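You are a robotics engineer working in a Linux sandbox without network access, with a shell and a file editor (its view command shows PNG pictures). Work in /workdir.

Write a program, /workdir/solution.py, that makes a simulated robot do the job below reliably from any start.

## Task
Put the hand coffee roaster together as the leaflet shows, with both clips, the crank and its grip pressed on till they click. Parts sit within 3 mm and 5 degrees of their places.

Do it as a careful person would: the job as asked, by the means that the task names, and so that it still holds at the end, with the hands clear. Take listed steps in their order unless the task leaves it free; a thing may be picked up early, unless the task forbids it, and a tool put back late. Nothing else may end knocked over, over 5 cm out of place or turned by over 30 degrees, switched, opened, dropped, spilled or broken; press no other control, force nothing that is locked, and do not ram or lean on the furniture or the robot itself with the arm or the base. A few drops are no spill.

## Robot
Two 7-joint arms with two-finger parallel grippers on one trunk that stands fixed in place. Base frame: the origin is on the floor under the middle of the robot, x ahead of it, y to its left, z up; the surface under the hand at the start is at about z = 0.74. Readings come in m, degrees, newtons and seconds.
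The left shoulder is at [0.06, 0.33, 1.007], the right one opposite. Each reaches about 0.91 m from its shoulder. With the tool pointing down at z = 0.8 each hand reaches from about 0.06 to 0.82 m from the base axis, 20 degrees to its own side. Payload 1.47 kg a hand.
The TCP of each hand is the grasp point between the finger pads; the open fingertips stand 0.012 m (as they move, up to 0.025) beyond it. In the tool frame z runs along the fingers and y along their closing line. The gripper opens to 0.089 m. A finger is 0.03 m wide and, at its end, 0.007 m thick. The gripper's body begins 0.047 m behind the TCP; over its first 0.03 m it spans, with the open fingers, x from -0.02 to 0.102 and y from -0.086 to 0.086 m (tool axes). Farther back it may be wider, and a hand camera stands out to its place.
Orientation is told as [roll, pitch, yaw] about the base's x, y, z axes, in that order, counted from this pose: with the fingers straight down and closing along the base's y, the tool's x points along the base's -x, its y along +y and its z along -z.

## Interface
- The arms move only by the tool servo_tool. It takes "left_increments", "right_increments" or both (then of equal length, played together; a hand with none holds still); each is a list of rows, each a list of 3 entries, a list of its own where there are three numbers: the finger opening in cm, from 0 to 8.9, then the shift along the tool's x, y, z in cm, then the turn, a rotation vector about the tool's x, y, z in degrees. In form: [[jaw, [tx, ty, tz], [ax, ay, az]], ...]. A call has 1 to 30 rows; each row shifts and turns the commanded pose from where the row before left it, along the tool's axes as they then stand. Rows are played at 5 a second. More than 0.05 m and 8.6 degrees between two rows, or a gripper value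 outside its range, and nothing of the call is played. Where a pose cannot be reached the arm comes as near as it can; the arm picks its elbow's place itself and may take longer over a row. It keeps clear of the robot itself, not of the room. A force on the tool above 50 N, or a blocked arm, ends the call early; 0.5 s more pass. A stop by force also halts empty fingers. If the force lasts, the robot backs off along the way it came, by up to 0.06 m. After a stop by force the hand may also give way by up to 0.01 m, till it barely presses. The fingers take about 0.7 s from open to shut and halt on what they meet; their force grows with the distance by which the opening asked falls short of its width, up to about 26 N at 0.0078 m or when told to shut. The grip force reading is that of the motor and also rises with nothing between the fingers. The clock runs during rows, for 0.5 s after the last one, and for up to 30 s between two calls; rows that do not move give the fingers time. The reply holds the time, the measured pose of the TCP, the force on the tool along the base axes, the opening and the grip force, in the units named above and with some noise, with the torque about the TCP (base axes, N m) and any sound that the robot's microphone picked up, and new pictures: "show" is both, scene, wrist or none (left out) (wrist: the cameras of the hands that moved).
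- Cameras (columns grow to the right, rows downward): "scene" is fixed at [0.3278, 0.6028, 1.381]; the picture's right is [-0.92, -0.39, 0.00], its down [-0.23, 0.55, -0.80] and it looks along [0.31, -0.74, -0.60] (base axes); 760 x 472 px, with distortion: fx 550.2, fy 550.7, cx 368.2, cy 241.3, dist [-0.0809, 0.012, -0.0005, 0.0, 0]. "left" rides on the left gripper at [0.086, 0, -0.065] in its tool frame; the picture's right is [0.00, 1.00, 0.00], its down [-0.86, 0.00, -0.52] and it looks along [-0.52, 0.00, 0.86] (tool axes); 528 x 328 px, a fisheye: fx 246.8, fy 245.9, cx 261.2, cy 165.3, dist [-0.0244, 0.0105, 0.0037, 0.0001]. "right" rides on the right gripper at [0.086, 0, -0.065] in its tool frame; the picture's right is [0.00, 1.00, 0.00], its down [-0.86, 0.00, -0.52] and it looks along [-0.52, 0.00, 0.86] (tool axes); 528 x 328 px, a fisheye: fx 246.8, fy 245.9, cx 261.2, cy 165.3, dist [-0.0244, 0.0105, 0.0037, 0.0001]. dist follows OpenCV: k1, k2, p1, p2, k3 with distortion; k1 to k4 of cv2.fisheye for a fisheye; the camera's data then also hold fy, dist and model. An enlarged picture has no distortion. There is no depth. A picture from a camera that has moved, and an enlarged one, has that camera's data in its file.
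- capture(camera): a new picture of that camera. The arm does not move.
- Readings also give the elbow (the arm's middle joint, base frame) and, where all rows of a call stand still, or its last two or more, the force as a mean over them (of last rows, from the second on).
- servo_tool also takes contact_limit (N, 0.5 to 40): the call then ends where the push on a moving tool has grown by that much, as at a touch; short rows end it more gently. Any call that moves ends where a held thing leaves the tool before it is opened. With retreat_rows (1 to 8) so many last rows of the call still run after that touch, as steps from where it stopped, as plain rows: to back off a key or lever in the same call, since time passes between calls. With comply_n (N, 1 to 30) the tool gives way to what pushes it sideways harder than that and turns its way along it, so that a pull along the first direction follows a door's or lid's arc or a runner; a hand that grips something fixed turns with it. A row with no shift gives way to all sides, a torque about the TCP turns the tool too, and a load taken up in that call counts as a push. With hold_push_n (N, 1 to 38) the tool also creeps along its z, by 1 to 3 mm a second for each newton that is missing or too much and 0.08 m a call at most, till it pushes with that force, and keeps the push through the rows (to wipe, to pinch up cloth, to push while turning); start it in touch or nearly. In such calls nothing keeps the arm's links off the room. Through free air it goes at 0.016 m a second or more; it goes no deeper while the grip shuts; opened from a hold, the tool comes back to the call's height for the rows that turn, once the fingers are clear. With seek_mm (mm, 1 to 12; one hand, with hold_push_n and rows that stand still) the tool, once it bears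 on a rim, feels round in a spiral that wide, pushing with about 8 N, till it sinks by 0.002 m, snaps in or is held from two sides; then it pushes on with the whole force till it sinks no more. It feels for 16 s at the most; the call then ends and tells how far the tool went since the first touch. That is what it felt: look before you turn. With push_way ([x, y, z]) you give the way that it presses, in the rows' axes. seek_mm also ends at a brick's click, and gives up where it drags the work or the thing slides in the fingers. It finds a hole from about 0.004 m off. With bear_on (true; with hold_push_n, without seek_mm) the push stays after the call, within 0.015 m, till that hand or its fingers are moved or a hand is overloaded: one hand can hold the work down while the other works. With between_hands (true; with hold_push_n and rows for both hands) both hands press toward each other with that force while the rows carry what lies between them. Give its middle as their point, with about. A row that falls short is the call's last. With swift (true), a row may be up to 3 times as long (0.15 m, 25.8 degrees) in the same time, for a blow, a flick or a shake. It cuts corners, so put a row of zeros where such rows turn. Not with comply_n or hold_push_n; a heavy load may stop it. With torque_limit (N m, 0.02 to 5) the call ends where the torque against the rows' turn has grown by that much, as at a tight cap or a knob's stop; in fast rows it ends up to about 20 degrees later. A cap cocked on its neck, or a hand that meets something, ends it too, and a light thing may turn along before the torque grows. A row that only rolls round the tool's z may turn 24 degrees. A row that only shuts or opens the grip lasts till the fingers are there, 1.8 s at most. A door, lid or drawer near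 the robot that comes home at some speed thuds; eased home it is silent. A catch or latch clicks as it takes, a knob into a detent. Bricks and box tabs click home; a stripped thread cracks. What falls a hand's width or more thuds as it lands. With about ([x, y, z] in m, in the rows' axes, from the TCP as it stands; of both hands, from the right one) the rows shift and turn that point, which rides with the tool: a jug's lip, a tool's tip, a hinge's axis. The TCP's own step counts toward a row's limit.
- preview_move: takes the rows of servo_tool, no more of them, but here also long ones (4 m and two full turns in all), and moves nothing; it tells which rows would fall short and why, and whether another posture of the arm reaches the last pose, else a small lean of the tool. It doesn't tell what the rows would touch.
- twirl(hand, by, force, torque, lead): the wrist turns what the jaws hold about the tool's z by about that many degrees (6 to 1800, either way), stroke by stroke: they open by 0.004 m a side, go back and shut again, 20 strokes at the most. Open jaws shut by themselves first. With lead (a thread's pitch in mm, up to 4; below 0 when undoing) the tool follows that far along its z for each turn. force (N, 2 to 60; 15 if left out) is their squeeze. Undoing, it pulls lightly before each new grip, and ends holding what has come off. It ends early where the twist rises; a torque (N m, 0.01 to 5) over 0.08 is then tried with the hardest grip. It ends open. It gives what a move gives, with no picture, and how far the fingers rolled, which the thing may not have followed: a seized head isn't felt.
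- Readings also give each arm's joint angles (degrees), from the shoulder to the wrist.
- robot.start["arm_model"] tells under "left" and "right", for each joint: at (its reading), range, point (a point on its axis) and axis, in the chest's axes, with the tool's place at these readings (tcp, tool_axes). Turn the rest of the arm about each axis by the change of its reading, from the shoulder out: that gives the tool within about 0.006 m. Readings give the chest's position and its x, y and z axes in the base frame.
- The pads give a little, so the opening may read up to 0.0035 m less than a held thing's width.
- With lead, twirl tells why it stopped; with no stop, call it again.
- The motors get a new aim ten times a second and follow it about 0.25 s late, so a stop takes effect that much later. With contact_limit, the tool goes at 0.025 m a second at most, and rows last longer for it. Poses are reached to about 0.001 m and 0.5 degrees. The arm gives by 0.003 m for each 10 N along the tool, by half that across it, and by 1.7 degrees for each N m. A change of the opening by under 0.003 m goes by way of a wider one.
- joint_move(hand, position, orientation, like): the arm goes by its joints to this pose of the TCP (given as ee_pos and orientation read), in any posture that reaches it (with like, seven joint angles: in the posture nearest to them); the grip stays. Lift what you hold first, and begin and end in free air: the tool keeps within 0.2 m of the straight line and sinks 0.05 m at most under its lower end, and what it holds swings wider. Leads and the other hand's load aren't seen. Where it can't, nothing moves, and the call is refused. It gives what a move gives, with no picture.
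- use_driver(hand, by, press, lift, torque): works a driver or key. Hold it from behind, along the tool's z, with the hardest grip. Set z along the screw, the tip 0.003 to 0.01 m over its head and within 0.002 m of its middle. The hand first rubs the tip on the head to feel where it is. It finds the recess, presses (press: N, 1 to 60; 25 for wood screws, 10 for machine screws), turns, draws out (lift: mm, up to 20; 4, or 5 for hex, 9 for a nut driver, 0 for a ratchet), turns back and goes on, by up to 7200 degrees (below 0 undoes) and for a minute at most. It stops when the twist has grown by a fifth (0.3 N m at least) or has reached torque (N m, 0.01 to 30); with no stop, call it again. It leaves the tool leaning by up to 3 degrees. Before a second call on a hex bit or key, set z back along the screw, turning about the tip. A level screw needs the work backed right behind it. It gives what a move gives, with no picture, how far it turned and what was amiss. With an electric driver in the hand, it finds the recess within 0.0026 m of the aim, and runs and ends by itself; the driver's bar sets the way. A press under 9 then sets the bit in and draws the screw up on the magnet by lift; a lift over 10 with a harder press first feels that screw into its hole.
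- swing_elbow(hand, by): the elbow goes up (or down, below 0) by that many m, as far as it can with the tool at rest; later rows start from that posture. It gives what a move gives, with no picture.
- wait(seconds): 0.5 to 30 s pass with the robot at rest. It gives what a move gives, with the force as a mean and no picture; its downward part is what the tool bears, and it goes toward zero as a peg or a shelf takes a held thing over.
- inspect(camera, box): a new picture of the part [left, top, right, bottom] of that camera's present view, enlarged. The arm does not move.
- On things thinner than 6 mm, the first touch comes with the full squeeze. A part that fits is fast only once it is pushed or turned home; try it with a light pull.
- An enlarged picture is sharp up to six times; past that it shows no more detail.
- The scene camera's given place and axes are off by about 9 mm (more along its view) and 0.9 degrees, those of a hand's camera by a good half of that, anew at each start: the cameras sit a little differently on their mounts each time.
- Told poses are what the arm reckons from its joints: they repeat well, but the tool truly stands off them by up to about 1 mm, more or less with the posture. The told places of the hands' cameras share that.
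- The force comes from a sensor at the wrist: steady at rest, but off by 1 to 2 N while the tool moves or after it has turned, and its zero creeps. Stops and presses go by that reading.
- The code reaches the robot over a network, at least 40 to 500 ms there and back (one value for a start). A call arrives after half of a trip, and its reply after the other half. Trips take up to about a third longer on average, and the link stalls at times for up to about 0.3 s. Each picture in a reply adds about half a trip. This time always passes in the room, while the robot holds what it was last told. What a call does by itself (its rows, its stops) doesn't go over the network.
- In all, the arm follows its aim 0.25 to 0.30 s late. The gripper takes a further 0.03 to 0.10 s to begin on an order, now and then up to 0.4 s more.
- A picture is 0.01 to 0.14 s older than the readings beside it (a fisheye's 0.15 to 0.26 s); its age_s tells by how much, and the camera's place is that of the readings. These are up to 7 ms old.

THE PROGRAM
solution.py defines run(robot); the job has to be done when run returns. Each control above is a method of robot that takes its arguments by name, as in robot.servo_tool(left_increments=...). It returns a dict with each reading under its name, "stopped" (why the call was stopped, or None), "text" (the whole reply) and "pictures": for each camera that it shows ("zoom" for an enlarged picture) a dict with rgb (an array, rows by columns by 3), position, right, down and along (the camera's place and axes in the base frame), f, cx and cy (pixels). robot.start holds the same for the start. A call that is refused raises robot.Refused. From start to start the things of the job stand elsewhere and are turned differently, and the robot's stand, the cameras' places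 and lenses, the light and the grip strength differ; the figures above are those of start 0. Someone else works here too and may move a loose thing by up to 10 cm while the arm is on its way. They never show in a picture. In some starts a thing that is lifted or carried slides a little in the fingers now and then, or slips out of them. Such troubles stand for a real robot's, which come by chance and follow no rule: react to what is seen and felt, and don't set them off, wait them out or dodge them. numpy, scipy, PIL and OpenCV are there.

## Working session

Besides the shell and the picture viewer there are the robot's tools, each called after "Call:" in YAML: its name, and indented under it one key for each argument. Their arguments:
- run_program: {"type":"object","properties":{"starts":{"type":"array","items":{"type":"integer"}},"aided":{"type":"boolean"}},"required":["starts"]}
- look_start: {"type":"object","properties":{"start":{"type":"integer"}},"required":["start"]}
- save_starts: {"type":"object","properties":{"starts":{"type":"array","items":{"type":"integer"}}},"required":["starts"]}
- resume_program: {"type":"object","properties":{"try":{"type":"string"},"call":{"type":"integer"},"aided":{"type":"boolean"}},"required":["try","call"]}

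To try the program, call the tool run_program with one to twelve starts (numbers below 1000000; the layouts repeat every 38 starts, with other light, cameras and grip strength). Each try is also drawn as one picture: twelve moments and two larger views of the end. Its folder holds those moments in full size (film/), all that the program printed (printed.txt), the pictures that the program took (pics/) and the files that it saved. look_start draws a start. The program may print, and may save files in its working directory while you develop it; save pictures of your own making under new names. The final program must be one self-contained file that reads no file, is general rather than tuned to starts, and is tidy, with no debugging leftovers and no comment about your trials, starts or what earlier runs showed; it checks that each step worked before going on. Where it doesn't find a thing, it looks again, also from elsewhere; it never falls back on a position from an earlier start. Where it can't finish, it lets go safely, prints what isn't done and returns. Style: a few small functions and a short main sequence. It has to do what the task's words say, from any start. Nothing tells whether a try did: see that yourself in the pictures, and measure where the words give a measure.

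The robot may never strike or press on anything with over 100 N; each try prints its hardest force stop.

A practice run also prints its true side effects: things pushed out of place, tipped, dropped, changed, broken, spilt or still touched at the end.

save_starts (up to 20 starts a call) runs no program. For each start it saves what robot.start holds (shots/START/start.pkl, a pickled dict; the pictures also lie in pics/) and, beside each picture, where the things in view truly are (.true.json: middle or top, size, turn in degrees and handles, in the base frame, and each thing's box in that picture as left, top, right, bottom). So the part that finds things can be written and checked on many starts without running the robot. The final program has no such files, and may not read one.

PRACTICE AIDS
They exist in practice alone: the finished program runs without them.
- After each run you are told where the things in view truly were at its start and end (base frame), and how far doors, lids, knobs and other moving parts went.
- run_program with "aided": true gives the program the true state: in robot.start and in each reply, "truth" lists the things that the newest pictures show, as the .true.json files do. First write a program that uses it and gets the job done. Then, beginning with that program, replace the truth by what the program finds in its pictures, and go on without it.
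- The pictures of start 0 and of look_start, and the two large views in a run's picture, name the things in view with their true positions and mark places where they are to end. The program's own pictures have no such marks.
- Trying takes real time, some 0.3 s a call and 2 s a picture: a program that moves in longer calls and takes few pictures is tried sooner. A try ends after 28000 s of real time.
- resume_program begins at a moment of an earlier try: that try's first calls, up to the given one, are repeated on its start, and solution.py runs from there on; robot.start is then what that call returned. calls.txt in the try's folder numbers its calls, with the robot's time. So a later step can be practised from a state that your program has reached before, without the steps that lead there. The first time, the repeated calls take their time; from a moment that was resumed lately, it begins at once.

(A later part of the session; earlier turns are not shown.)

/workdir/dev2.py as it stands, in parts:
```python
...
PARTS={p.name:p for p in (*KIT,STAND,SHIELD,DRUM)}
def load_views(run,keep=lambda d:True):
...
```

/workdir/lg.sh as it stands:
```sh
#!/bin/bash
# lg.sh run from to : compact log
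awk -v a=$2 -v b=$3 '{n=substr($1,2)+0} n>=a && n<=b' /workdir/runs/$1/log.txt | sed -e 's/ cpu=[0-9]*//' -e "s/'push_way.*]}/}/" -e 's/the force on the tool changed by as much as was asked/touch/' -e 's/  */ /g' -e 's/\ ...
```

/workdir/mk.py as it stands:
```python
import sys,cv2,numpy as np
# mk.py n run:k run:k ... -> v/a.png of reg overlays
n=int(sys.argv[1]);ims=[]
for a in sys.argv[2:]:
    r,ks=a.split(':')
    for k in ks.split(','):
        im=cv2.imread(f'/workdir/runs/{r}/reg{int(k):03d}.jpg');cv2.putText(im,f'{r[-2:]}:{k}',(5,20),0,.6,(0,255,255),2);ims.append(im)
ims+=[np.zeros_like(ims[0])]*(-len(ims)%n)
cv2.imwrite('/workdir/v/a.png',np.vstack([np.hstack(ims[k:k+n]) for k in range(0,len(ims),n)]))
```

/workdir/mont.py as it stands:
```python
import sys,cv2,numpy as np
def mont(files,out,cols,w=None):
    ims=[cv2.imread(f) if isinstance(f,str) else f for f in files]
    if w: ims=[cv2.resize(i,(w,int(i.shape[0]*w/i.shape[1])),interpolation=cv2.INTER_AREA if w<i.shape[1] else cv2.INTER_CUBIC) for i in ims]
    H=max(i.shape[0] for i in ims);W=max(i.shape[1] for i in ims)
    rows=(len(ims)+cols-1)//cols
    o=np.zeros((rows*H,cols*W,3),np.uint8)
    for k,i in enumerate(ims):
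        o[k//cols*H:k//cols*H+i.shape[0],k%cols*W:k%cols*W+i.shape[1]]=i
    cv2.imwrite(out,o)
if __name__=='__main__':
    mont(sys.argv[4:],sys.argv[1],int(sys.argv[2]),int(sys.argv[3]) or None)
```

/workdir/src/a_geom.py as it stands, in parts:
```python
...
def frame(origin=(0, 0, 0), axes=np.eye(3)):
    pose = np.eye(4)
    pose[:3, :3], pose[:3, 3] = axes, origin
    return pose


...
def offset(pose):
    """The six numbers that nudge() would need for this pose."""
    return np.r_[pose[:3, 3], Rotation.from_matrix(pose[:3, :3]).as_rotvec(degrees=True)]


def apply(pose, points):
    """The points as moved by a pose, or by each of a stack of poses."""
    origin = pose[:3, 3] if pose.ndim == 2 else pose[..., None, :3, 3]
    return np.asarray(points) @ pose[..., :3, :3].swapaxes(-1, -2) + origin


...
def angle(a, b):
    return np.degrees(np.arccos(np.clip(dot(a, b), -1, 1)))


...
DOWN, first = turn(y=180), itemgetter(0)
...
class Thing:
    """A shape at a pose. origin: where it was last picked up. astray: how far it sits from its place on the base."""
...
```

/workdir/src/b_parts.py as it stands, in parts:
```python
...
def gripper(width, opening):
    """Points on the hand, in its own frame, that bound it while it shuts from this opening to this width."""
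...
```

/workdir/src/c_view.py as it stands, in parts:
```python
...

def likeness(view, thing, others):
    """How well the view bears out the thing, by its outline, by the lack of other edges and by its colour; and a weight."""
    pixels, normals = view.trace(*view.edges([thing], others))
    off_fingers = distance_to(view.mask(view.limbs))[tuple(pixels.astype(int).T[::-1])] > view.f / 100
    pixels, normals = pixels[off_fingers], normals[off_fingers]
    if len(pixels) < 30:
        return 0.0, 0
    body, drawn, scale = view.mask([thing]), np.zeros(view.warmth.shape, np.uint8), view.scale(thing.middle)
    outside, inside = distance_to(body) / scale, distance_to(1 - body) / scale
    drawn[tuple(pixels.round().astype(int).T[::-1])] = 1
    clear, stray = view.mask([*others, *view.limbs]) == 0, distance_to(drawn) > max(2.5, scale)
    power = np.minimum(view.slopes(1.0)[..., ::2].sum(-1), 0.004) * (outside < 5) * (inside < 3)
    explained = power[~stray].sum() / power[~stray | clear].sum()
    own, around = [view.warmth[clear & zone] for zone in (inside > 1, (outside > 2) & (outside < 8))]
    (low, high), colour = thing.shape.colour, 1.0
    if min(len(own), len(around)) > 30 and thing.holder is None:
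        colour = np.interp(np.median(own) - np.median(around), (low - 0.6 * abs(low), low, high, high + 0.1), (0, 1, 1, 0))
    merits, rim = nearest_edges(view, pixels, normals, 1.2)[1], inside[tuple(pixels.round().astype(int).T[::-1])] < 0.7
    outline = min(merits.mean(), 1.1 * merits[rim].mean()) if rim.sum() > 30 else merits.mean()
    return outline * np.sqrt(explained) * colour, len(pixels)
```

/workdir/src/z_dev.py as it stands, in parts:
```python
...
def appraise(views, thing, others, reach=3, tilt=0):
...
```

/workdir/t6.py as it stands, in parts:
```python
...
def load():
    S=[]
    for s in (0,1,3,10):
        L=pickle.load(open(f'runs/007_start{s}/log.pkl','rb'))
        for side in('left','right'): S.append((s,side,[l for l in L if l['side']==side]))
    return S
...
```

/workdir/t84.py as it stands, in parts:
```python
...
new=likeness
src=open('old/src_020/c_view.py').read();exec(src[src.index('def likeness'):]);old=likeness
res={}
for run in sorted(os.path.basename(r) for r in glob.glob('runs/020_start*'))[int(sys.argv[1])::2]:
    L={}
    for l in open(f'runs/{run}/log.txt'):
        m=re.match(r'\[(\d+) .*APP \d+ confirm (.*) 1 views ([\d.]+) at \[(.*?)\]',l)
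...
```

```bash
cd /workdir && cat runs/020_start31/printed.txt; grep -n "TROUBLE\|=====\|RECOGNISED\|plan \|SETDOWN\|SWAP\|SHOVE" runs/020_start31/log.txt | sed -e 's/ cpu=[0-9]*//' -e 's/  */ /g' | cut -c1-170 | sed -n 1,140p
```

```text
Trying again, as the chaff pan has slipped out of the fingers.
Trying again, as the snuffer lid has slipped out of the fingers.
Trying again, as the fingers met something on their way.
Trying again, as the fingers met something on their way.
Trying again, as the fingers hold 20 mm instead of 30 mm.
Trying again, as the fingers met something on their way.
Trying again, as the fingers met something on their way.
Trying again, as the snuffer lid has slipped out of the fingers.
Trying again, as the fingers met something on their way.
Trying again, as the stand stops 17 mm short of its seat.
Trying again, as the stand stops 17 mm short of its seat.
Trying again, as the stand has slipped out of the fingers.
Trying again, as the drum has slipped out of the fingers.
Trying again, as the grip is not where it was.
156:[139 t=395] plan base left w 82.2 grasp [ 0. 0. 27. -0. -0. -180.] posture [518.6 44.5 68.5]
164:[146 t=408] SETDOWN base [480. 10. 740.] tilt 0
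180:[160 t=443] ===== (0, 'chaff pan')
181:[160 t=443] plan chaff pan left w 58.0 grasp [ -7.7 0. 40.2 -31.3 0. 177.3] posture [623.7 56.5 -78.3]
191:[169 t=463] TROUBLE check_hold<travel<mount<fit_part : the chaff pan has slipped out of the fingers
213:[195 t=525] RECOGNISED 70 chaff pan 0.54 [630.6 10. 751.4] tilt 0 0 guesses
214:[195 t=525] plan chaff pan left w 58.0 grasp [ 0. -0. 36.6 0. -0. 180. ] posture [576.6 53.6 -55.5]
241:[217 t=571] ===== (1, 'burner cup')
242:[217 t=571] plan burner cup right w 44 grasp [ 0. 0. 33.8 -0. -0. -90. ] posture [390.2 32.3 -53.7]
269:[239 t=608] ===== (2, 'wick')
270:[239 t=608] plan wick right w 32.8 grasp [ 0. 0. 34.9 -0. -0. -90. ] posture [566.8 52.2 -49.1]
298:[262 t=640] ===== (3, 'flame ring')
299:[262 t=640] plan flame ring right w 43.8 grasp [ -0. -0. 31.8 -0. -0. -90. ] posture [560.4 50.8 -48.7]
326:[284 t=672] ===== (4, 'snuffer lid')
327:[284 t=672] plan snuffer lid left w 15.9 grasp [ -0. -3.4 37.6 7.9 7.9 -89.8] posture [626. 55.5 38.7]
338:[294 t=696] TROUBLE check_hold<travel<mount<fit_part : the snuffer lid has slipped out of the fingers
359:[320 t=757] RECOGNISED 104 snuffer lid 0.28 [745.3 80.2 751.9] tilt 168 1 guesses
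363:[326 t=779] RECOGNISED 105 snuffer lid 0.20 [480.7 9.6 798.8] tilt 131 0 guesses
367:[332 t=805] RECOGNISED 106 snuffer lid 0.16 [642.4 211.4 770.9] tilt 115 0 guesses
376:[344 t=854] RECOGNISED 109 snuffer lid 0.32 [745.3 80.2 751.4] tilt 178 1 guesses
380:[350 t=881] RECOGNISED 110 snuffer lid 0.17 [477.1 5.2 793.3] tilt 76 0 guesses
385:[357 t=913] RECOGNISED 111 snuffer lid 0.16 [480.7 0.3 797.3] tilt 85 0 guesses
395:[370 t=965] RECOGNISED 114 snuffer lid 0.14 [713.9 198.7 777. ] tilt 65 0 guesses
399:[376 t=990] RECOGNISED 115 snuffer lid 0.16 [716.1 200.2 776.6] tilt 112 0 guesses
403:[382 t=1015] RECOGNISED 116 snuffer lid 0.18 [712.5 194.2 774.6] tilt 68 0 guesses
412:[394 t=1060] RECOGNISED 119 snuffer lid 0.31 [745.2 80.1 751.7] tilt 176 1 guesses
416:[400 t=1084] RECOGNISED 120 snuffer lid 0.03 [838.1 57.6 770.3] tilt 126 0 guesses
420:[406 t=1110] RECOGNISED 121 snuffer lid 0.00 [835.8 34.2 765.4] tilt 20 0 guesses
422:[406 t=1110] plan snuffer lid right w 29.8 grasp [ 3.4 5.8 -3.5 -108.6 -62.7 -76. ] posture [591.7 30.7 145. ]
437:[421 t=1158] TROUBLE close_on<close_on<hand_over<take : the fingers met something on their way
440:[423 t=1161] SETDOWN snuffer lid [746. 81. 761.8] tilt 178
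467:[455 t=1251] RECOGNISED 128 snuffer lid 0.36 [747.5 81.9 751.4] tilt 178 2 guesses
471:[461 t=1276] RECOGNISED 129 snuffer lid 0.00 [836.8 94.7 764.3] tilt 60 0 guesses
475:[467 t=1301] RECOGNISED 130 snuffer lid 0.17 [679.4 211.5 775.6] tilt 78 0 guesses
484:[479 t=1349] RECOGNISED 133 snuffer lid 0.35 [747.3 82.1 751.1] tilt 178 2 guesses
488:[485 t=1374] RECOGNISED 134 snuffer lid 0.17 [713.2 193.7 773. ] tilt 69 0 guesses
492:[491 t=1400] RECOGNISED 135 snuffer lid 0.19 [681.3 210. 780.1] tilt 113 0 guesses
494:[491 t=1400] plan snuffer lid left w 29.8 grasp [ -7.4 7.4 -4.8 -42.9 -103.5 -30. ] posture [592.8 63.3 132.8]
509:[504 t=1450] TROUBLE ask<unfold<park<travel : refused: it found no way there; nothing moved
511:[505 t=1450] TROUBLE ask<unfold<park<travel : refused: it found no way there; nothing moved
517:[511 t=1462] TROUBLE close_on<close_on<hand_over<take : the fingers met something on their way
520:[513 t=1465] SETDOWN snuffer lid [747.6 81.6 761.9] tilt 178
546:[544 t=1552] RECOGNISED 142 snuffer lid 0.38 [747.9 80.6 751.7] tilt 178 2 guesses
550:[550 t=1580] RECOGNISED 143 snuffer lid 0.03 [826.9 71. 752.9] tilt 132 0 guesses
554:[556 t=1604] RECOGNISED 144 snuffer lid 0.00 [836.8 120. 776.9] tilt 53 0 guesses
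556:[556 t=1604] plan snuffer lid right w 29.8 grasp [ -5.2 -9.1 -4.8 56.8 -98.4 39.8] posture [ 607. 46.2 -128. ]
566:[565 t=1642] TROUBLE close_on<close_on<pick_up<hand_over : the fingers hold 20 mm instead of 30 mm
590:[594 t=1719] RECOGNISED 150 snuffer lid 0.37 [747.1 81.9 751.4] tilt 178 2 guesses
594:[600 t=1744] RECOGNISED 151 snuffer lid 0.01 [831.2 70.3 756.7] tilt 99 0 guesses
598:[606 t=1772] RECOGNISED 152 snuffer lid 0.00 [833.2 93.6 756.8] tilt 96 0 guesses
600:[606 t=1772] plan snuffer lid left w 29.8 grasp [ -7.6 7.6 -8. -46.7 -112.7 -27. ] posture [587.5 55.3 125.3]
616:[622 t=1824] TROUBLE close_on<close_on<hand_over<take : the fingers met something on their way
619:[624 t=1827] SETDOWN snuffer lid [747.4 82.7 762. ] tilt 178
645:[655 t=1910] RECOGNISED 159 snuffer lid 0.38 [746.8 81.3 751.3] tilt 178 2 guesses
649:[661 t=1937] RECOGNISED 160 snuffer lid 0.00 [832.3 67.6 757.7] tilt 102 0 guesses
653:[667 t=1958] RECOGNISED 161 snuffer lid 0.03 [826.1 80.8 752.9] tilt 133 0 guesses
655:[667 t=1958] plan snuffer lid right w 29.8 grasp [ -3.4 -5.8 -3.5 56.8 -98.4 39.8] posture [593.6 30. 143.8]
670:[682 t=2011] TROUBLE close_on<close_on<hand_over<take : the fingers met something on their way
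673:[684 t=2014] SETDOWN snuffer lid [748.3 81.8 761.8] tilt 178
700:[716 t=2101] RECOGNISED 168 snuffer lid 0.37 [746.8 81.1 751.4] tilt 178 2 guesses
704:[722 t=2128] RECOGNISED 169 snuffer lid 0.02 [836.6 73.6 768.9] tilt 76 0 guesses
708:[728 t=2154] RECOGNISED 170 snuffer lid 0.03 [825.6 91.3 754.4] tilt 132 0 guesses
710:[728 t=2154] plan snuffer lid right w 29.8 grasp [ 4.1 7.1 -6.5 -117. -67.5 -67.5] posture [608.5 35.3 114.1]
719:[736 t=2189] TROUBLE check_hold<pick_up<hand_over : the snuffer lid has slipped out of the fingers
741:[763 t=2263] RECOGNISED 176 snuffer lid 0.39 [738.8 75.5 751.3] tilt 178 1 guesses
745:[769 t=2288] RECOGNISED 177 snuffer lid 0.02 [826.4 63.9 752.9] tilt 132 0 guesses
749:[775 t=2316] RECOGNISED 178 snuffer lid 0.14 [697.7 258.8 772.8] tilt 42 0 guesses
751:[775 t=2316] plan snuffer lid left w 29.8 grasp [ -7.4 7.4 -4.8 -42.9 -103.5 -30. ] posture [550.8 51.9 142.4]
764:[786 t=2359] TROUBLE ask<unfold<park<travel : refused: it found no way there; nothing moved
766:[787 t=2359] TROUBLE ask<unfold<park<travel : refused: it found no way there; nothing moved
772:[793 t=2371] TROUBLE close_on<close_on<hand_over<take : the fingers met something on their way
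775:[795 t=2374] SETDOWN snuffer lid [739. 75.5 761.8] tilt 178
801:[826 t=2460] RECOGNISED 185 snuffer lid 0.36 [739.6 74.8 752.3] tilt 178 2 guesses
805:[832 t=2486] RECOGNISED 186 snuffer lid 0.03 [836.6 73.1 770.7] tilt 74 0 guesses
809:[838 t=2509] RECOGNISED 187 snuffer lid 0.03 [826.9 63.6 753.3] tilt 133 0 guesses
811:[838 t=2509] plan snuffer lid right w 29.8 grasp [ -4.1 -7.1 -6.5 61.8 -107.1 35.7] posture [ 603.2 39.2 -115.6]
827:[852 t=2562] TROUBLE ask<unfold<park<travel : refused: it found no way there; nothing moved
829:[853 t=2562] TROUBLE ask<unfold<park<travel : refused: it found no way there; nothing moved
860:[880 t=2614] ===== (5, 'stand')
861:[880 t=2614] plan stand left w 43.6 grasp [ 0. -0. 113.9 0. -0. 90. ] posture [586.2 63.7 -9.3]
926:[935 t=2694] TROUBLE insert<mount<fit_part : the stand stops 17 mm short of its seat
993:[995 t=2783] TROUBLE insert<mount<fit_part : the stand stops 17 mm short of its seat
994:[995 t=2783] SETDOWN stand [704.8 227.6 745.3] tilt 0
1020:[1026 t=2865] RECOGNISED 239 stand 0.78 [705.7 227.4 801.8] tilt 0 2 guesses
1021:[1026 t=2865] plan stand left w 8.0 grasp [ -0. -0. 113.2 0. -0. 180. ] posture [586.6 63.9 -99.4]
1084:[1078 t=2945] ===== (6, 'stand')
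1085:[1078 t=2945] plan stand left w 8.0 grasp [ 0. -0. 113.2 0. -0. 180. ] posture [622.4 71.3 81.2]
1096:[1088 t=2967] TROUBLE check_hold<travel<mount<fit_part : the stand has slipped out of the fingers
1111:[1102 t=2994] RECOGNISED 264 stand 0.07 [655. 58.3 800.2] tilt 162 0 guesses
1114:[1105 t=3015] RECOGNISED 265 stand 0.00 [522.3 42.5 823.2] tilt 141 0 guesses
1118:[1111 t=3031] RECOGNISED 266 stand 0.65 [489.5 70.1 806. ] tilt 0 0 guesses
1119:[1111 t=3031] SHOVE stand right [463.5 13.5 818.7] [ 0.3 -0. -1. ] [-28. 64.1 0. ]
1138:[1132 t=3112] RECOGNISED 269 stand 0.78 [489.5 70.2 806. ] tilt 0 1 guesses
1139:[1132 t=3112] SHOVE stand right [533.7 23.8 796.9] [-0.2 -0.1 -1. ] [23.6 65.9 0. ]
1155:[1150 t=3186] RECOGNISED 272 stand 0.76 [489.3 70.1 806. ] tilt 0 1 guesses
1156:[1150 t=3186] SHOVE stand right [409.1 79.4 762.3] [ 0.4 -0.2 -0.9] [47.9 51.1 0. ]
1174:[1170 t=3263] RECOGNISED 275 stand 0.77 [489.3 70.3 806. ] tilt 0 1 guesses
1175:[1170 t=3263] SHOVE stand right [534.3 23.5 798.3] [-0.4 0.3 -0.9] [17.2 67.9 -0. ]
1192:[1189 t=3340] RECOGNISED 278 stand 0.51 [712.8 100.2 745. ] tilt 89 0 guesses
1194:[1189 t=3340] plan stand left w 72.0 grasp [ -0. -16.3 32. 69.3 -69.3 69.3] posture [ 606.7 58.7 -115.4]
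1241:[1231 t=3431] ===== (7, 'wind shield')
1242:[1231 t=3431] plan wind shield left w 3.0 grasp [ -3.6 -0. 69.6 -0. -10. 0. ] posture [516.7 52.8 68.2]
1276:[1259 t=3476] ===== (8, 'wind shield')
1277:[1259 t=3476] plan wind shield left w 3.0 grasp [ 3.6 0. 69.6 -0. 10. -0. ] posture [537.9 51.6 92.3]
1304:[1281 t=3511] ===== (9, 'bearing block')
1305:[1281 t=3511] plan bearing block right w 15.0 grasp [ 0. -0. 29.9 0. -0. 180. ] posture [496.3 42.2 -2.4]
1332:[1303 t=3546] ===== (10, 'bearing block')
1333:[1303 t=3546] plan bearing block left w 29.6 grasp [ 0. 7.2 32.3 -15.7 15.7 89. ] posture [619.6 39.5 16.7]
1342:[1311 t=3566] SETDOWN bearing block [600. -40. 740.] tilt 0
1348:[1316 t=3579] plan bearing block right w 15.0 grasp [ -0. 0. 29.9 0. -0. 180. ] posture [537. 47.3 -28.2]
1401:[1364 t=3679] ===== (11, 'drum')
1402:[1364 t=3679] plan drum right w 56 grasp [ 1.2 -0. 6.9 -0. 10. -0. ] posture [631.5 65.4 86.8]
1412:[1373 t=3704] TROUBLE check_hold<pick_up<take<fit_part : the drum has slipped out of the fingers
1435:[1401 t=3783] RECOGNISED 329 drum 0.22 [ 784.5 -132.2 787.5] tilt 22 0 guesses
1439:[1407 t=3807] RECOGNISED 330 drum 0.20 [ 845.3 -129.8 823.3] tilt 40 0 guesses
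1443:[1413 t=3831] RECOGNISED 331 drum 0.49 [ 743.5 -156.3 771.5] tilt 0 0 guesses
1444:[1413 t=3831] plan drum right w 56 grasp [ -0. -0. 7. -0. -0. -180.] posture [ 631.8 66.6 -110.4]
1471:[1435 t=3880] ===== (12, 'clip')
1472:[1435 t=3880] plan clip right w 44.0 grasp [ -0. 8. 34.8 -0. -0. -90. ] posture [468. 39.6 -95.2]
1500:[1458 t=3927] ===== (13, 'clip')
1501:[1458 t=3927] plan clip right w 44.0 grasp [ -0. -8. 34.8 -0. -0. -90. ] posture [540.8 48.3 -69.8]
1530:[1482 t=3986] ===== (14, 'crank')
1531:[1482 t=3986] plan crank right w 20 grasp [ 4.5 0. 31.5 15.7 0. -179.3] posture [289.6 14.3 43.3]
1580:[1525 t=4085] ===== (15, 'grip')
1581:[1525 t=4085] plan grip right w 22 grasp [ -1.7 0.5 40.2 -1.3 -9.9 -15. ] posture [553.4 57.2 -50.2]
1586:[1529 t=4100] TROUBLE confirm<pick_up<take<fit_part : the grip is not where it was
1629:[1570 t=4244] RECOGNISED 374 grip 0.25 [ 600.6 -196.4 751.2] tilt 88 0 guesses
1633:[1576 t=4271] RECOGNISED 375 grip 0.10 [ 767. -191.4 752.7] tilt 76 0 guesses
1637:[1582 t=4296] RECOGNISED 376 grip 0.14 [ 731. -188. 751.2] tilt 91 0 guesses
1659:[1600 t=4354] RECOGNISED 389 grip 0.25 [ 600.3 -196.4 751.2] tilt 88 0 guesses
1663:[1606 t=4380] RECOGNISED 390 grip 0.13 [ 748.7 -182.7 753.2] tilt 97 0 guesses
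1667:[1612 t=4404] RECOGNISED 391 grip 0.00 [ 701.1 -184.1 759.9] tilt 34 0 guesses
1685:[1624 t=4450] RECOGNISED 403 grip 0.25 [ 600.6 -196.2 751.1] tilt 89 0 guesses
1703:[1636 t=4496] RECOGNISED 415 grip 0.25 [ 600.4 -196.3 751.1] tilt 89 0 guesses
1707:[1642 t=4521] RECOGNISED 416 grip 0.11 [ 747.8 -190.5 753.4] tilt 101 0 guesses
1711:[1648 t=4546] RECOGNISED 417 grip 0.09 [ 718.5 -180.2 759.5] tilt 149 0 guesses
1733:[1666 t=4607] RECOGNISED 430 grip 0.25 [ 600.6 -196.3 751. ] tilt 90 0 guesses
1737:[1672 t=4635] RECOGNISED 431 grip 0.00 [ 527.7 -281.5 756.2] tilt 116 0 guesses
1757:[1686 t=4696] RECOGNISED 443 grip 0.07 [ 760.3 -122.1 764.1] tilt 131 0 guesses
1761:[1692 t=4721] RECOGNISED 444 grip 0.13 [503.5 -2.8 883.9] tilt 51 0 guesses
```

```bash
cd /workdir && cat > t85.py <<'EOF'
import sys,re
exec(open('dev2.py').read())
new=likeness
src=open('old/src_020/c_view.py').read();exec(src[src.index('def likeness'):]);old=likeness
for run in sorted(os.path.basename(r) for r in glob.glob('runs/020_start*')+glob.glob('runs/017_start*'))[int(sys.argv[1])::2]:
    E=[]
    for l in open(f'runs/{run}/log.txt'):
        m=re.match(r'\[(\d+) .*RECOGNISED \d+ (.*?) ([\d.]+) \[(.*?)\] tilt (\d+)',l)
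        if m and float(m[3])>.23 and not (run=='020_start23'): E.append((int(m[1]),m[2],float(m[3]),np.array(m[4].split(),float),m[5]))
    if not E: continue
    meta=[]
    load_views(run,lambda d:meta.append((d['n'],d['things'])))
    last=None
    for n,name,s,at,tilt in E:
        if last is not None and norm(at-last)<12: continue
        P=[p for k,ts in meta if k>n for a,p,_ in ts if a==name and norm(apply(p,PARTS[name].middle)-at)<1]
        if not P: continue
        last=at
        ks=[k for k,_ in meta if k<=n][-3:]
        vs=load_views(run,lambda d:d['n'] in ks)
        same=[t for t in vs[0].things if t.shape.name==name and t.holder is None]
        others=[t for t in vs[0].things if t not in same]
        r=[]
        for likeness in (old,new): r.append(appraise(vs,Thing(PARTS[name],P[0]),others,2,5)[0])
        print(run,n,name,s,'tilt',tilt,np.array(r),flush=True)
EOF
export OMP_NUM_THREADS=1 OPENBLAS_NUM_THREADS=1; (timeout 330 python3 t85.py 0 > c0.txt 2>&1 &  timeout 330 python3 t85.py 1 > c1.txt 2>&1; wait); sort c0.txt c1.txt | cut -c1-200
Q=1 W=210 ./lg.sh 020_start31 406 424 | grep -v "RECOG"; python3 mk.py 2 020_start31:374,104
```

```text
017_start1 503 bearing block 0.57 tilt 0 [0.5 0.5]
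017_start1 665 bearing block 0.48 tilt 0 [0.49 0.49]
017_start3 497 wind shield 0.55 tilt 89 [0.55 0.54]
017_start3 639 bearing block 0.51 tilt 180 [0.51 0.51]
017_start47 650 grip 0.27 tilt 87 [0.28 0.28]
017_start51 333 snuffer lid 0.68 tilt 0 [0.58 0.57]
017_start51 577 clip 0.45 tilt 0 [0.41 0.41]
017_start8 244 burner cup 0.65 tilt 0 [0.57 0.57]
017_start8 366 stand 0.72 tilt 0 [0.64 0.64]
020_start21 501 bearing block 0.46 tilt 92 [0.39 0.38]
020_start21 529 bearing block 0.48 tilt 1 [0.49 0.49]
020_start28 178 chaff pan 0.44 tilt 0 [0.39 0.39]
020_start29 377 stand 0.75 tilt 0 [0.65 0.65]
020_start29 425 stand 0.72 tilt 0 [0.62 0.62]
020_start30 413 wind shield 0.61 tilt 5 [0.59 0.48]
020_start31 1026 stand 0.78 tilt 0 [0.67 0.67]
020_start31 1111 stand 0.65 tilt 0 [0.65 0.65]
020_start31 1189 stand 0.51 tilt 89 [0.52 0.5 ]
020_start31 1413 drum 0.49 tilt 0 [0.48 0.48]
020_start31 1570 grip 0.25 tilt 88 [0.25 0.25]
020_start31 195 chaff pan 0.54 tilt 0 [0.54 0.54]
020_start31 320 snuffer lid 0.28 tilt 168 [0.33 0.33]
[406 t=1110] HANDOVER snuffer lid right 29.8 15.9
[406 t=1110] plan snuffer lid right w 29.8 grasp [3.4 5.8 -3.5 -108.6 -62.7 -76. ] posture [591.7 30.7 145. ]
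[407 t=1129] servo l 20 p [308.5 418.5 999. ] [0.1 0. 162.7] F [0. -0.1 -1.2] gap 88.7 0.1 q [-11. -44. -7. 148. -5. 76. -32.] 
[408 t=1135] servo r 25 p [741. 76. 821.1] [4.5 68.6 -122.6] F [-1.1 4.1 1.1] gap 38.1 0.0 q [11. 60. 27. 72. 117. 16. -152.] 
[409 t=1135] APP 122 confirm snuffer lid 1 views 0.40 at [746. 80.6 751.4] up -1.00 moved [0.7 0.4 0. ]
[410 t=1136] servo r 2 p [742.6 75.3 788. ] [4.3 68.4 -123.4] F [-0.7 3.9 1.3] gap 38.1 0.2 q [11. 64. 27. 69. 120. 17. -156.] 
[411 t=1138] servo r 6 {cl: 5} p [740.9 75.9 765.5] [4.3 68.4 -122.8] F [-0.2 0.3 0. ] gap 38.1 0.1 q [12. 67. 26. 68. 120. 19. -157.] 
[412 t=1139] servo r 2 p [742.2 76. 765.4] [4.3 68.4 -122.9] F [0.1 0.4 0.2] gap 38.1 0.1 q [12. 67. 26. 68. 119. 19. -156.] 
[413 t=1140] servo r 2 p [742.2 76. 765.3] [4.2 68.4 -122.9] F [0.1 0.4 0.1] gap 29.6 27.7 q [12. 67. 26. 68. 119. 19. -156.] 
[414 t=1142] servo r 4 p [742.2 75.7 820.3] [4.1 68.3 -123. ] F [-0.2 0.1 -0.3] gap 29.6 28.0 q [11. 60. 27. 72. 116. 16. -151.] 
[415 t=1149] servo r 30 p [470.3 -2.2 990.2] [7.5 -65.7 87.5] F [-0.3 -5.4 -0.4] gap 29.6 28.4 q [-21. 6. 40. 126. 75. 63. 59.] 
[416 t=1150] servo r 5 p [451.9 -7.2 1001.5] [32.6 -61.6 62.7] F [-0.4 -5.9 -0.6] gap 29.6 28.3 q [-22. 3. 39. 127. 75. 68. 71.] 
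[417 t=1155] servo l 17 p [465.6 66.9 1065. ] [20. 42.5 105.9] F [-0.4 0. -0.7] gap 23.5 0.1 q [24. -4. -10. 115. 48. 74. -84.] 
[419 t=1155] REG 123 seen_grasp snuffer lid 1 moved [-0.3 -0.4 -0.3 2.8 0.1 -0.7] at [452.5 6.6 1006.4] sup 0.56
[420 t=1156] servo l 1 p [462.9 47.2 1051.2] [19.7 39.9 105.2] F [-0.5 -0.2 -0.8] gap 23.5 0.0 q [25. -2. -8. 115. 46. 72. -82.] 
[421 t=1158] servo l 9 {cl: 5} p [459. 27.6 1028.9] [19.5 40. 104.9] F [0.3 0.2 0.6] gap 23.5 0.2 q [26. -1. -6. 117. 48. 68. -83.] STOP stopped in row 9 (left hand): touch (hand on the other arm); 
[421 t=1158] TROUBLE close_on<close_on<hand_over<take : the fingers met something on their way
[422 t=1159] servo l 2 p [458.9 27.7 1029. ] [19.6 40. 104.9] F [0.2 0. 0.1] gap 27.5 0.1 q [26. -1. -6. 117. 48. 68. -83.] 
[423 t=1161] servo l 6 p [470.6 75.1 1079.1] [19.5 40. 104.9] F [0.5 -0.4 0.1] gap 27.5 0.0 q [23. -3. -10. 111. 44. 78. -82.] 
[423 t=1161] SETDOWN snuffer lid [746. 81. 761.8] tilt 178
[424 t=1165] servo l 14 p [308.4 419. 1000. ] [-0.1 0.2 117.9] F [0.4 -0.3 -0.1] gap 27.5 0.0 q [-3. -45. -13. 148. -9. 77. -72.] 
```

View /workdir/v/a.png

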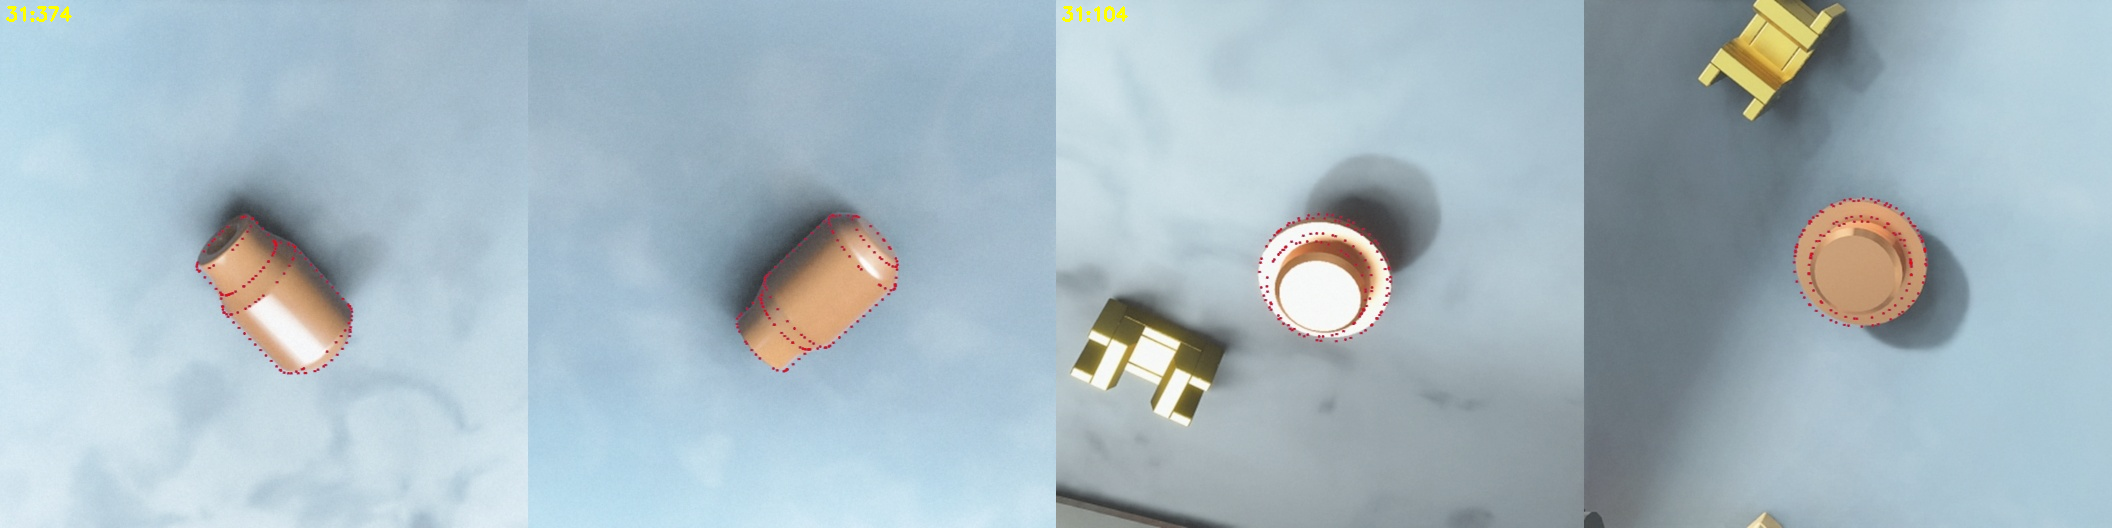

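```bash
cd /workdir && for r in "508 511" "620 622" "680 682" "790 793" "853 860"; do W=200 ./lg.sh 020_start31 $r | grep -v "RECOG\|TROUBLE"; echo; done; grep -h "HANDOVER" runs/020_start31/log.txt; sed -n 110,270p src/a_geom.py; grep -n "REG .* seen_grasp snuffer" runs/020_start31/log.txt | cut -c1-150
```

```text
[509 t=1458] REG 137 seen_grasp snuffer lid 1 moved [0.1 0.2 -0.4 0.1 -0. -0. ] at [451.7 -5. 1009. ] sup 0.58
[510 t=1460] servo r 1 p [465.7 -39.1 1057.6] [-29.7 22.9 -123.3] F [-0.1 -3. 0. ] gap 24.1 0.0 
[511 t=1462] servo r 9 {cl: 5} p [459.7 -21.5 1033.7] [-29.7 22.8 -123.3] F [0.5 -0.5 0.7] gap 24.1 0.0 STOP stopped in row 9 (right hand): touch (hand on the other arm); 

[620 t=1820] REG 154 seen_grasp snuffer lid 1 moved [-0.2 -0.5 -0.2 0.3 0. -0. ] at [448.5 -8. 1006.1] sup 0.51
[621 t=1821] servo r 1 p [451.2 -51.5 1049.1] [-28. 36. -128.4] F [0.6 -1.8 1.2] gap 24.1 0.1 hardest press of base, trunk or arm so far: 38 N
[622 t=1824] servo r 9 {cl: 5} p [450.3 -27.6 1027.4] [-27.9 36.1 -128.9] F [0. -0.1 0.4] gap 24.1 0.3 STOP hardest press of base, trunk or arm so far: 38 N | stopped in row 9 (right hand): touch (han

[680 t=2007] REG 163 seen_grasp snuffer lid 1 moved [-0.1 3. 1.7 0.1 -0. -0. ] at [452. 11.9 1006.4] sup 0.54
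[681 t=2008] servo l 1 p [463. 67.5 1030.3] [-20.5 -57.3 -78.7] F [-0.1 0.3 0.4] gap 23.5 0.2 hardest press of base, trunk or arm so far: 38 N
[682 t=2011] servo l 9 {cl: 5} p [457.1 39.7 1013.6] [-19.4 -57.4 -79.5] F [0.4 0.9 0.6] gap 23.5 0.1 STOP hardest press of base, trunk or arm so far: 38 N | stopped in row 9 (left hand): touch (hand 

[791 t=2367] REG 180 seen_grasp snuffer lid 1 moved [0.2 0.2 -0.4 -0. 0.1 0.1] at [450.6 -6.2 1007.8] sup 0.49
[792 t=2368] servo r 2 p [456.1 -40.3 1057.7] [-18.7 29.8 -114.8] F [0.4 -1.8 0.6] gap 24.1 0.0 hardest press of base, trunk or arm so far: 38 N
[793 t=2371] servo r 9 {cl: 5} p [453.5 -23.3 1032.7] [-18.1 30.2 -114.5] F [0. 0. 0.6] gap 24.1 0.1 STOP hardest press of base, trunk or arm so far: 38 N | stopped in row 9 (right hand): touch (hand 

[853 t=2562] joint_move EXC Refused('it found no way there; nothing moved')
[854 t=2567] servo r 17 p [449.5 -9.8 1002.3] [21.8 -61.5 71.8] F [-3.2 -2.4 -1.3] gap 29.6 27.7 hardest press of base, trunk or arm so far: 38 N
[855 t=2573] servo l 25 p [455.3 80.8 1050.8] [-17.5 -55.3 -74.4] F [-0.8 0. -0.5] gap 23.5 0.0 hardest press of base, trunk or arm so far: 38 N
[857 t=2573] REG 189 seen_grasp snuffer lid 1 moved [-0.5 3.1 1.7 0.2 -0. 0. ] at [449. 12.4 1006.4] sup 0.48
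[858 t=2574] servo l 1 p [453.5 62.5 1039.4] [-18.8 -55.3 -73.4] F [-0.6 0.1 -0.5] gap 23.5 0.0 hardest press of base, trunk or arm so far: 38 N
[859 t=2576] servo l 8 {cl: 5} p [452.6 35.6 1020.6] [-17.4 -55.3 -73.9] F [0.3 2.4 2.8] gap 23.5 0.4 hardest press of base, trunk or arm so far: 38 N
[860 t=2577] servo l 2 p [452.5 34.8 1020.5] [-18.4 -55.3 -73.3] F [1.1 4.2 2.4] gap 23.5 0.0 hardest press of base, trunk or arm so far: 38 N

[406 t=1110 cpu=333]   HANDOVER snuffer lid right 29.8 15.9
[491 t=1400 cpu=445]   HANDOVER snuffer lid left 29.8 15.9
[556 t=1604 cpu=509]   HANDOVER snuffer lid right 29.8 15.9
[606 t=1772 cpu=571]   HANDOVER snuffer lid left 29.8 15.9
[667 t=1958 cpu=630]   HANDOVER snuffer lid right 29.8 15.9
[728 t=2154 cpu=694]   HANDOVER snuffer lid right 29.8 15.9
[775 t=2316 cpu=756]   HANDOVER snuffer lid left 29.8 15.9
[838 t=2509 cpu=816]   HANDOVER snuffer lid right 29.8 15.9
[1189 t=3340 cpu=1027]   HANDOVER stand left 72.0 8.0
def hull_edges(hull):
    """Rows of: start, end, and the normals of the two faces that meet there."""
    normals = hull.equations[:, :3]
    return np.array([[*hull.points[np.delete(hull.simplices[a], k)], normals[a], normals[b]]
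                     for a, around in enumerate(hull.neighbors) for k, b in enumerate(around)
                     if a < b and normals[a] @ normals[b] < 0.9999])


def span_inside(planes, starts, ways, margin):
    """Where the rays enter and leave a convex body that is grown by the margin."""
    room = margin - planes[:, 3] - starts @ planes[:, :3].T
    slope = ways @ planes[:, :3].T + 1e-12
    reach = room / slope
    return np.where(slope < 0, reach, 0).max(1), np.where(slope > 0, reach, np.inf).min(1)


class Solid:
    """The convex hull of some corners, less that of a hollow."""

    def __init__(self, corners, hollow=None):
        self.corners, self.hollow_corners = np.array(corners, float), hollow
        hulls = [ConvexHull(c) for c in (corners, hollow) if c is not None]
        self.planes, *self.hollows = [hull_planes(h) for h in hulls]
        self.edges = np.concatenate([hull_edges(h) for h in hulls])

    def moved(self, pose):
        hollow = self.hollow_corners
        return Solid(apply(pose, self.corners), None if hollow is None else apply(pose, hollow))

    def hides(self, points, ways):
        enter, leave = span_inside(self.planes, points, ways, -0.15)
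        hit = enter < np.minimum(leave, 1)
        for planes in self.hollows:
            opens, shuts = span_inside(planes, points, ways, 0.15)
            hit &= (opens > enter) | (shuts < leave)
        return hit

    def distance(self, points):
        outer, *inner = [(points @ p[:, :3].T + p[:, 3]).max(1) for p in (self.planes, *self.hollows)]
        return np.max([outer, *[-d for d in inner]], axis=0)

    def first_hit(self, starts, way):
        """How far each ray goes before it meets the solid."""
        enter, leave = span_inside(self.planes, starts, way, 0)
        for planes in self.hollows:
            opens, shuts = span_inside(planes, starts, way, 0.01)
            enter = np.where((opens <= enter) & (enter < shuts), shuts, enter)
        return np.where(enter < leave, enter, np.inf)


def box(xs, ys, zs):
    """A pair gives the two sides; a single number gives a width about zero."""
    return Solid(list(product(*[(-s / 2, s / 2) if np.isscalar(s) else s for s in (xs, ys, zs)])))


def circles(*profile):
    angles = np.linspace(0, 2 * np.pi, 40, endpoint=False)
    return [(d / 2 * np.cos(a), d / 2 * np.sin(a), z) for d, z in profile for a in angles]


def disc(diameter, low, high, bore=None, floor=None):
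    hollow = circles((bore, floor or low), (bore, high)) if bore else None
    return Solid(circles((diameter, low), (diameter, high)), hollow)


def lathed(*profile):
    """A convex round body, from (diameter, height) pairs."""
    return Solid(circles(*profile))


def plate(outline, thickness):
    return Solid([(x, y, z) for x, z in outline for y in (-thickness / 2, thickness / 2)])


def mirrored(*solids, x=False, y=False):
    signs = product((1, -1) if x else (1,), (1, -1) if y else (1,))
    return [s.moved(np.diag([a, b, 1.0, 1.0])) for a, b in signs for s in solids]


class Shape:
    """A union of solids, with points spread along its edges."""

    def __init__(self, *solids):
        self.solids = solids
        self.corners = np.concatenate([s.corners for s in solids])
        self.low, self.high = self.corners.min(0), self.corners.max(0)
        self.middle, self.radius = (self.low + self.high) / 2, norm(self.high - self.low) / 2
        self.props = self.corners[np.unique((self.corners @ np.array(list(product((-1, -0.4, 0.4, 1), repeat=3))).T).argmax(0))]
        self.spacing, edges = np.sqrt(self.radius) / 5, np.concatenate([s.edges for s in solids])
        lengths = norm(edges[:, 1] - edges[:, 0], axis=1)
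        ends = np.cumsum(lengths)
        marks = np.arange(0.2, ends[-1], self.spacing)
        k = np.searchsorted(ends, marks)
        self.tangents = (edges[k, 1] - edges[k, 0]) / lengths[k, None]
        self.points = edges[k, 1] - self.tangents * (ends[k] - marks)[:, None]
        self.normals = edges[k, 2:]
        self.sharp = (edges[k, 2] * edges[k, 3]).sum(1) < 0.85

    def hides(self, points, eye):
        return np.any([s.hides(points, eye - points) for s in self.solids], axis=0)

    def distance(self, points):
        return np.min([s.distance(points) for s in self.solids], axis=0)

    def outline(self, eye):
        """Points and tangents of the edges that an eye at this place sees."""
        facing = np.einsum('nij,nj->ni', self.normals, eye - self.points) > 0
        k = np.flatnonzero(self.sharp | (facing[:, 0] != facing[:, 1]))
        k = k[~self.hides(self.points[k], eye)]
        return self.points[k], self.tangents[k]

    @lru_cache(4096)
    def sketch(self, *way):
        """A few points and tangents of the outline as it is seen from this way."""
        outline = np.array(self.outline(self.middle + 400 * unit(np.array(way))))
        return outline[:, np.linspace(0, outline.shape[1] - 1, 64).astype(int)]


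@dataclass(eq=False)
class Thing:
    """A shape at a pose. origin: where it was last picked up. astray: how far it sits from its place on the base."""
    shape: Shape
    pose: np.ndarray
    holder: 'Thing' = None
    origin: np.ndarray = None
    astray: tuple = (0, 0, 0)

    @property
    def middle(self):
        return apply(self.pose, self.shape.middle)

    @property
    def corners(self):
        return apply(self.pose, self.shape.corners)

    @property
    def upright(self):
        return self.pose[2, 2] > 0.985

    def moved(self, motion):
        return Thing(self.shape, motion @ self.pose, self.holder)

    def hides(self, points, eye):
        near = norm(np.cross(unit(points - eye), self.middle - eye), axis=1) < self.shape.radius
        if near.any():
            near[near] = self.shape.hides(apply(inv(self.pose), points[near]), apply(inv(self.pose), eye))
        return near


def outlines(things, eye, others=()):
    """Points and tangents of the things' edges that the eye sees past the others."""
    found = []
    for thing in things:
        points, tangents = thing.shape.outline(apply(inv(thing.pose), eye))
        points, tangents = apply(thing.pose, points), tangents @ thing.pose[:3, :3].T
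        seen = np.ones(len(points), bool)
        for other in {*things, *others} - {thing}:
            seen[seen] = ~other.hides(points[seen], eye)
        found.append(np.hstack([points, tangents])[seen])
    return np.hsplit(np.concatenate(found), 2)
434:[419 t=1155 cpu=334]   REG 123 seen_grasp snuffer lid 1 moved [-0.3 -0.4 -0.3  2.8  0.1 -0.7] at [ 452.5    6.6 1006.4] sup 0.56
514:[509 t=1458 cpu=446]   REG 137 seen_grasp snuffer lid 1 moved [ 0.1  0.2 -0.4  0.1 -0.  -0. ] at [ 451.7   -5.  1009. ] sup 0.58
613:[620 t=1820 cpu=572]   REG 154 seen_grasp snuffer lid 1 moved [-0.2 -0.5 -0.2  0.3  0.  -0. ] at [ 448.5   -8.  1006.1] sup 0.51
667:[680 t=2007 cpu=631]   REG 163 seen_grasp snuffer lid 1 moved [-0.1  3.   1.7  0.1 -0.  -0. ] at [ 452.    11.9 1006.4] sup 0.54
769:[791 t=2367 cpu=757]   REG 180 seen_grasp snuffer lid 1 moved [ 0.2  0.2 -0.4 -0.   0.1  0.1] at [ 450.6   -6.2 1007.8] sup 0.49
832:[857 t=2573 cpu=817]   REG 189 seen_grasp snuffer lid 1 moved [-0.5  3.1  1.7  0.2 -0.   0. ] at [ 449.    12.4 1006.4] sup 0.48
846:[871 t=2604 cpu=818]   REG 191 seen_grasp snuffer lid 1 moved [-0.2  0.2 -3.5  3.1  3.6  0. ] at [478.9   9.6 823.1] sup 0.67
850:[874 t=2607 cpu=819]   REG 193 seen_grasp snuffer lid 1 moved [-0.2  0.1 -3.7 -0.  -0.  -0. ] at [480.    8.3 804.6] sup 0.56
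```

```bash
cd /workdir && cat > t86.py <<'EOF'
exec(open('dev2.py').read())
for run,ns in (('020_start31',(421,511,622,682,793,859)),):
    C=pickle.load(open(f'runs/{run}/calls.pkl','rb'))
    P=lambda c: frame(1000*np.array(c[6]),Rotation.from_euler('xyz',c[7],degrees=True).as_matrix())@DOWN
    for n in ns:
        c=[c for c in C if c[0]==n][0];g=[d for d in C if d[0]<n and d[2]!=c[2]][-1]
        T,G=P(c),P(g);rel=inv(G)@T
        a=gripper(29.8,29.8).astype(float);b=gripper(15.9,23.9).astype(float)
        D=cdist(a,apply(rel,b));dep=np.maximum(-np.minimum(a[:,2,None],b[None,:,2]),0)
        print(n,'angle %.0f'%angle(T[:3,2],G[:3,2]),offset(rel))
        for lo,hi in ((0,1),(1,40),(40,80),(80,300)):
            E=np.where((dep>=lo)&(dep<hi),D,999);i,j=np.unravel_index(E.argmin(),E.shape);print('   ',lo,'%.1f'%D[i,j],'giver',a[i],'taker',b[j])
EOF
export OMP_NUM_THREADS=1 OPENBLAS_NUM_THREADS=1; python3 t86.py; for r in runs/020_start* runs/017_start*; do grep -m1 "hardest press" $r/log.txt | sed -e 's/ cpu=[0-9]*//' -e 's/  */ /g' | cut -c1-260 | sed "s@^@$r @"; done; grep -c "on the other arm" runs/0[12]*/log.txt | grep -v ":0"
```

```text
421 angle 107 [-40.36  -1.05  19.55   0.03 107.19  -0.03]
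    0 1.9 giver [-10.86 -22.2   26.07] taker [-15.2  -19.25  26.39]
    1 5.5 giver [-15.2   14.9   -3.18] taker [15.2  19.25 26.39]
    40 42.4 giver [-23.     5.45 -45.  ] taker [15.2   7.95 26.39]
    80 78.3 giver [-40.    26.57 -95.25] taker [107.  28. -44.]
511 angle 110 [-39.94   0.92  24.69   0.04 109.93  -0.08]
    0 2.1 giver [-10.86  22.2   26.07] taker [-10.86  19.25  26.39]
    1 7.7 giver [-15.2  -14.9   -3.18] taker [ 15.2  -19.25  26.39]
    40 46.5 giver [-23.    -5.45 -45.  ] taker [15.2  -7.95 26.39]
    80 85.0 giver [-40.    26.57 -95.25] taker [107.  28. -44.]
622 angle 120 [-36.08   0.16  32.43   0.12 120.22   0.22]
    0 3.0 giver [-15.2   22.2   16.32] taker [ 2.17 19.25 26.39]
    1 11.5 giver [-15.2  -14.9   -3.18] taker [ 15.2  -19.25  26.39]
    40 51.1 giver [-23.   -16.36 -45.  ] taker [ 15.2  -19.25  26.39]
    80 103.0 giver [-40.    -8.86 -95.25] taker [15.2  -7.95 26.39]
682 angle 110 [ -36.78   -0.06   29.85 -147.33    0.3  -103.41]
    0 3.1 giver [-10.86 -22.2   26.07] taker [ 6.51 19.25 26.39]
    1 10.9 giver [-15.2   14.9   -3.18] taker [-15.2  -19.25  26.39]
    40 51.9 giver [-11.5   -5.45 -45.  ] taker [-15.2    7.95  26.39]
    80 104.4 giver [-40.    -8.86 -95.25] taker [-15.2    7.95  26.39]
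793 angle 110 [-39.51   0.58  25.13  -0.07 110.14  -0.07]
    0 2.4 giver [-10.86  22.2   26.07] taker [-10.86  19.25  26.39]
    1 7.9 giver [-15.2  -14.9   -3.18] taker [ 15.2  -19.25  26.39]
    40 46.9 giver [-23.    -5.45 -45.  ] taker [15.2  -7.95 26.39]
    80 85.2 giver [-40.     8.86 -95.25] taker [107.     9.33 -44.  ]
859 angle 120 [-37.12  -0.72  32.05 155.35  -0.59  89.92]
    0 2.1 giver [-15.2  -22.2   16.32] taker [-2.17 19.25 26.39]
    1 11.4 giver [-15.2   14.9   -3.18] taker [-15.2  -19.25  26.39]
    40 50.7 giver [-23.    16.36 -45.  ] taker [-15.2  -19.25  26.39]
    80 102.6 giver [-40.     8.86 -95.25] taker [-15.2   -7.95  26.39]
runs/020_start31 [564 t=1641] servo r 2 p [738.6 88.5 777.6] [ 4.8 71.1 177.9] F [ 0.3 0. -0.1] gap 38.1 0.0 q [-102. -107. 96. 68. 42. 16. 64.] the right wrist leant on something, up to 40 N | hardest press of base, trunk or arm so far: 38 N
runs/010_start10/log.txt:1
runs/010_start14/log.txt:3
runs/020_start31/log.txt:5
```

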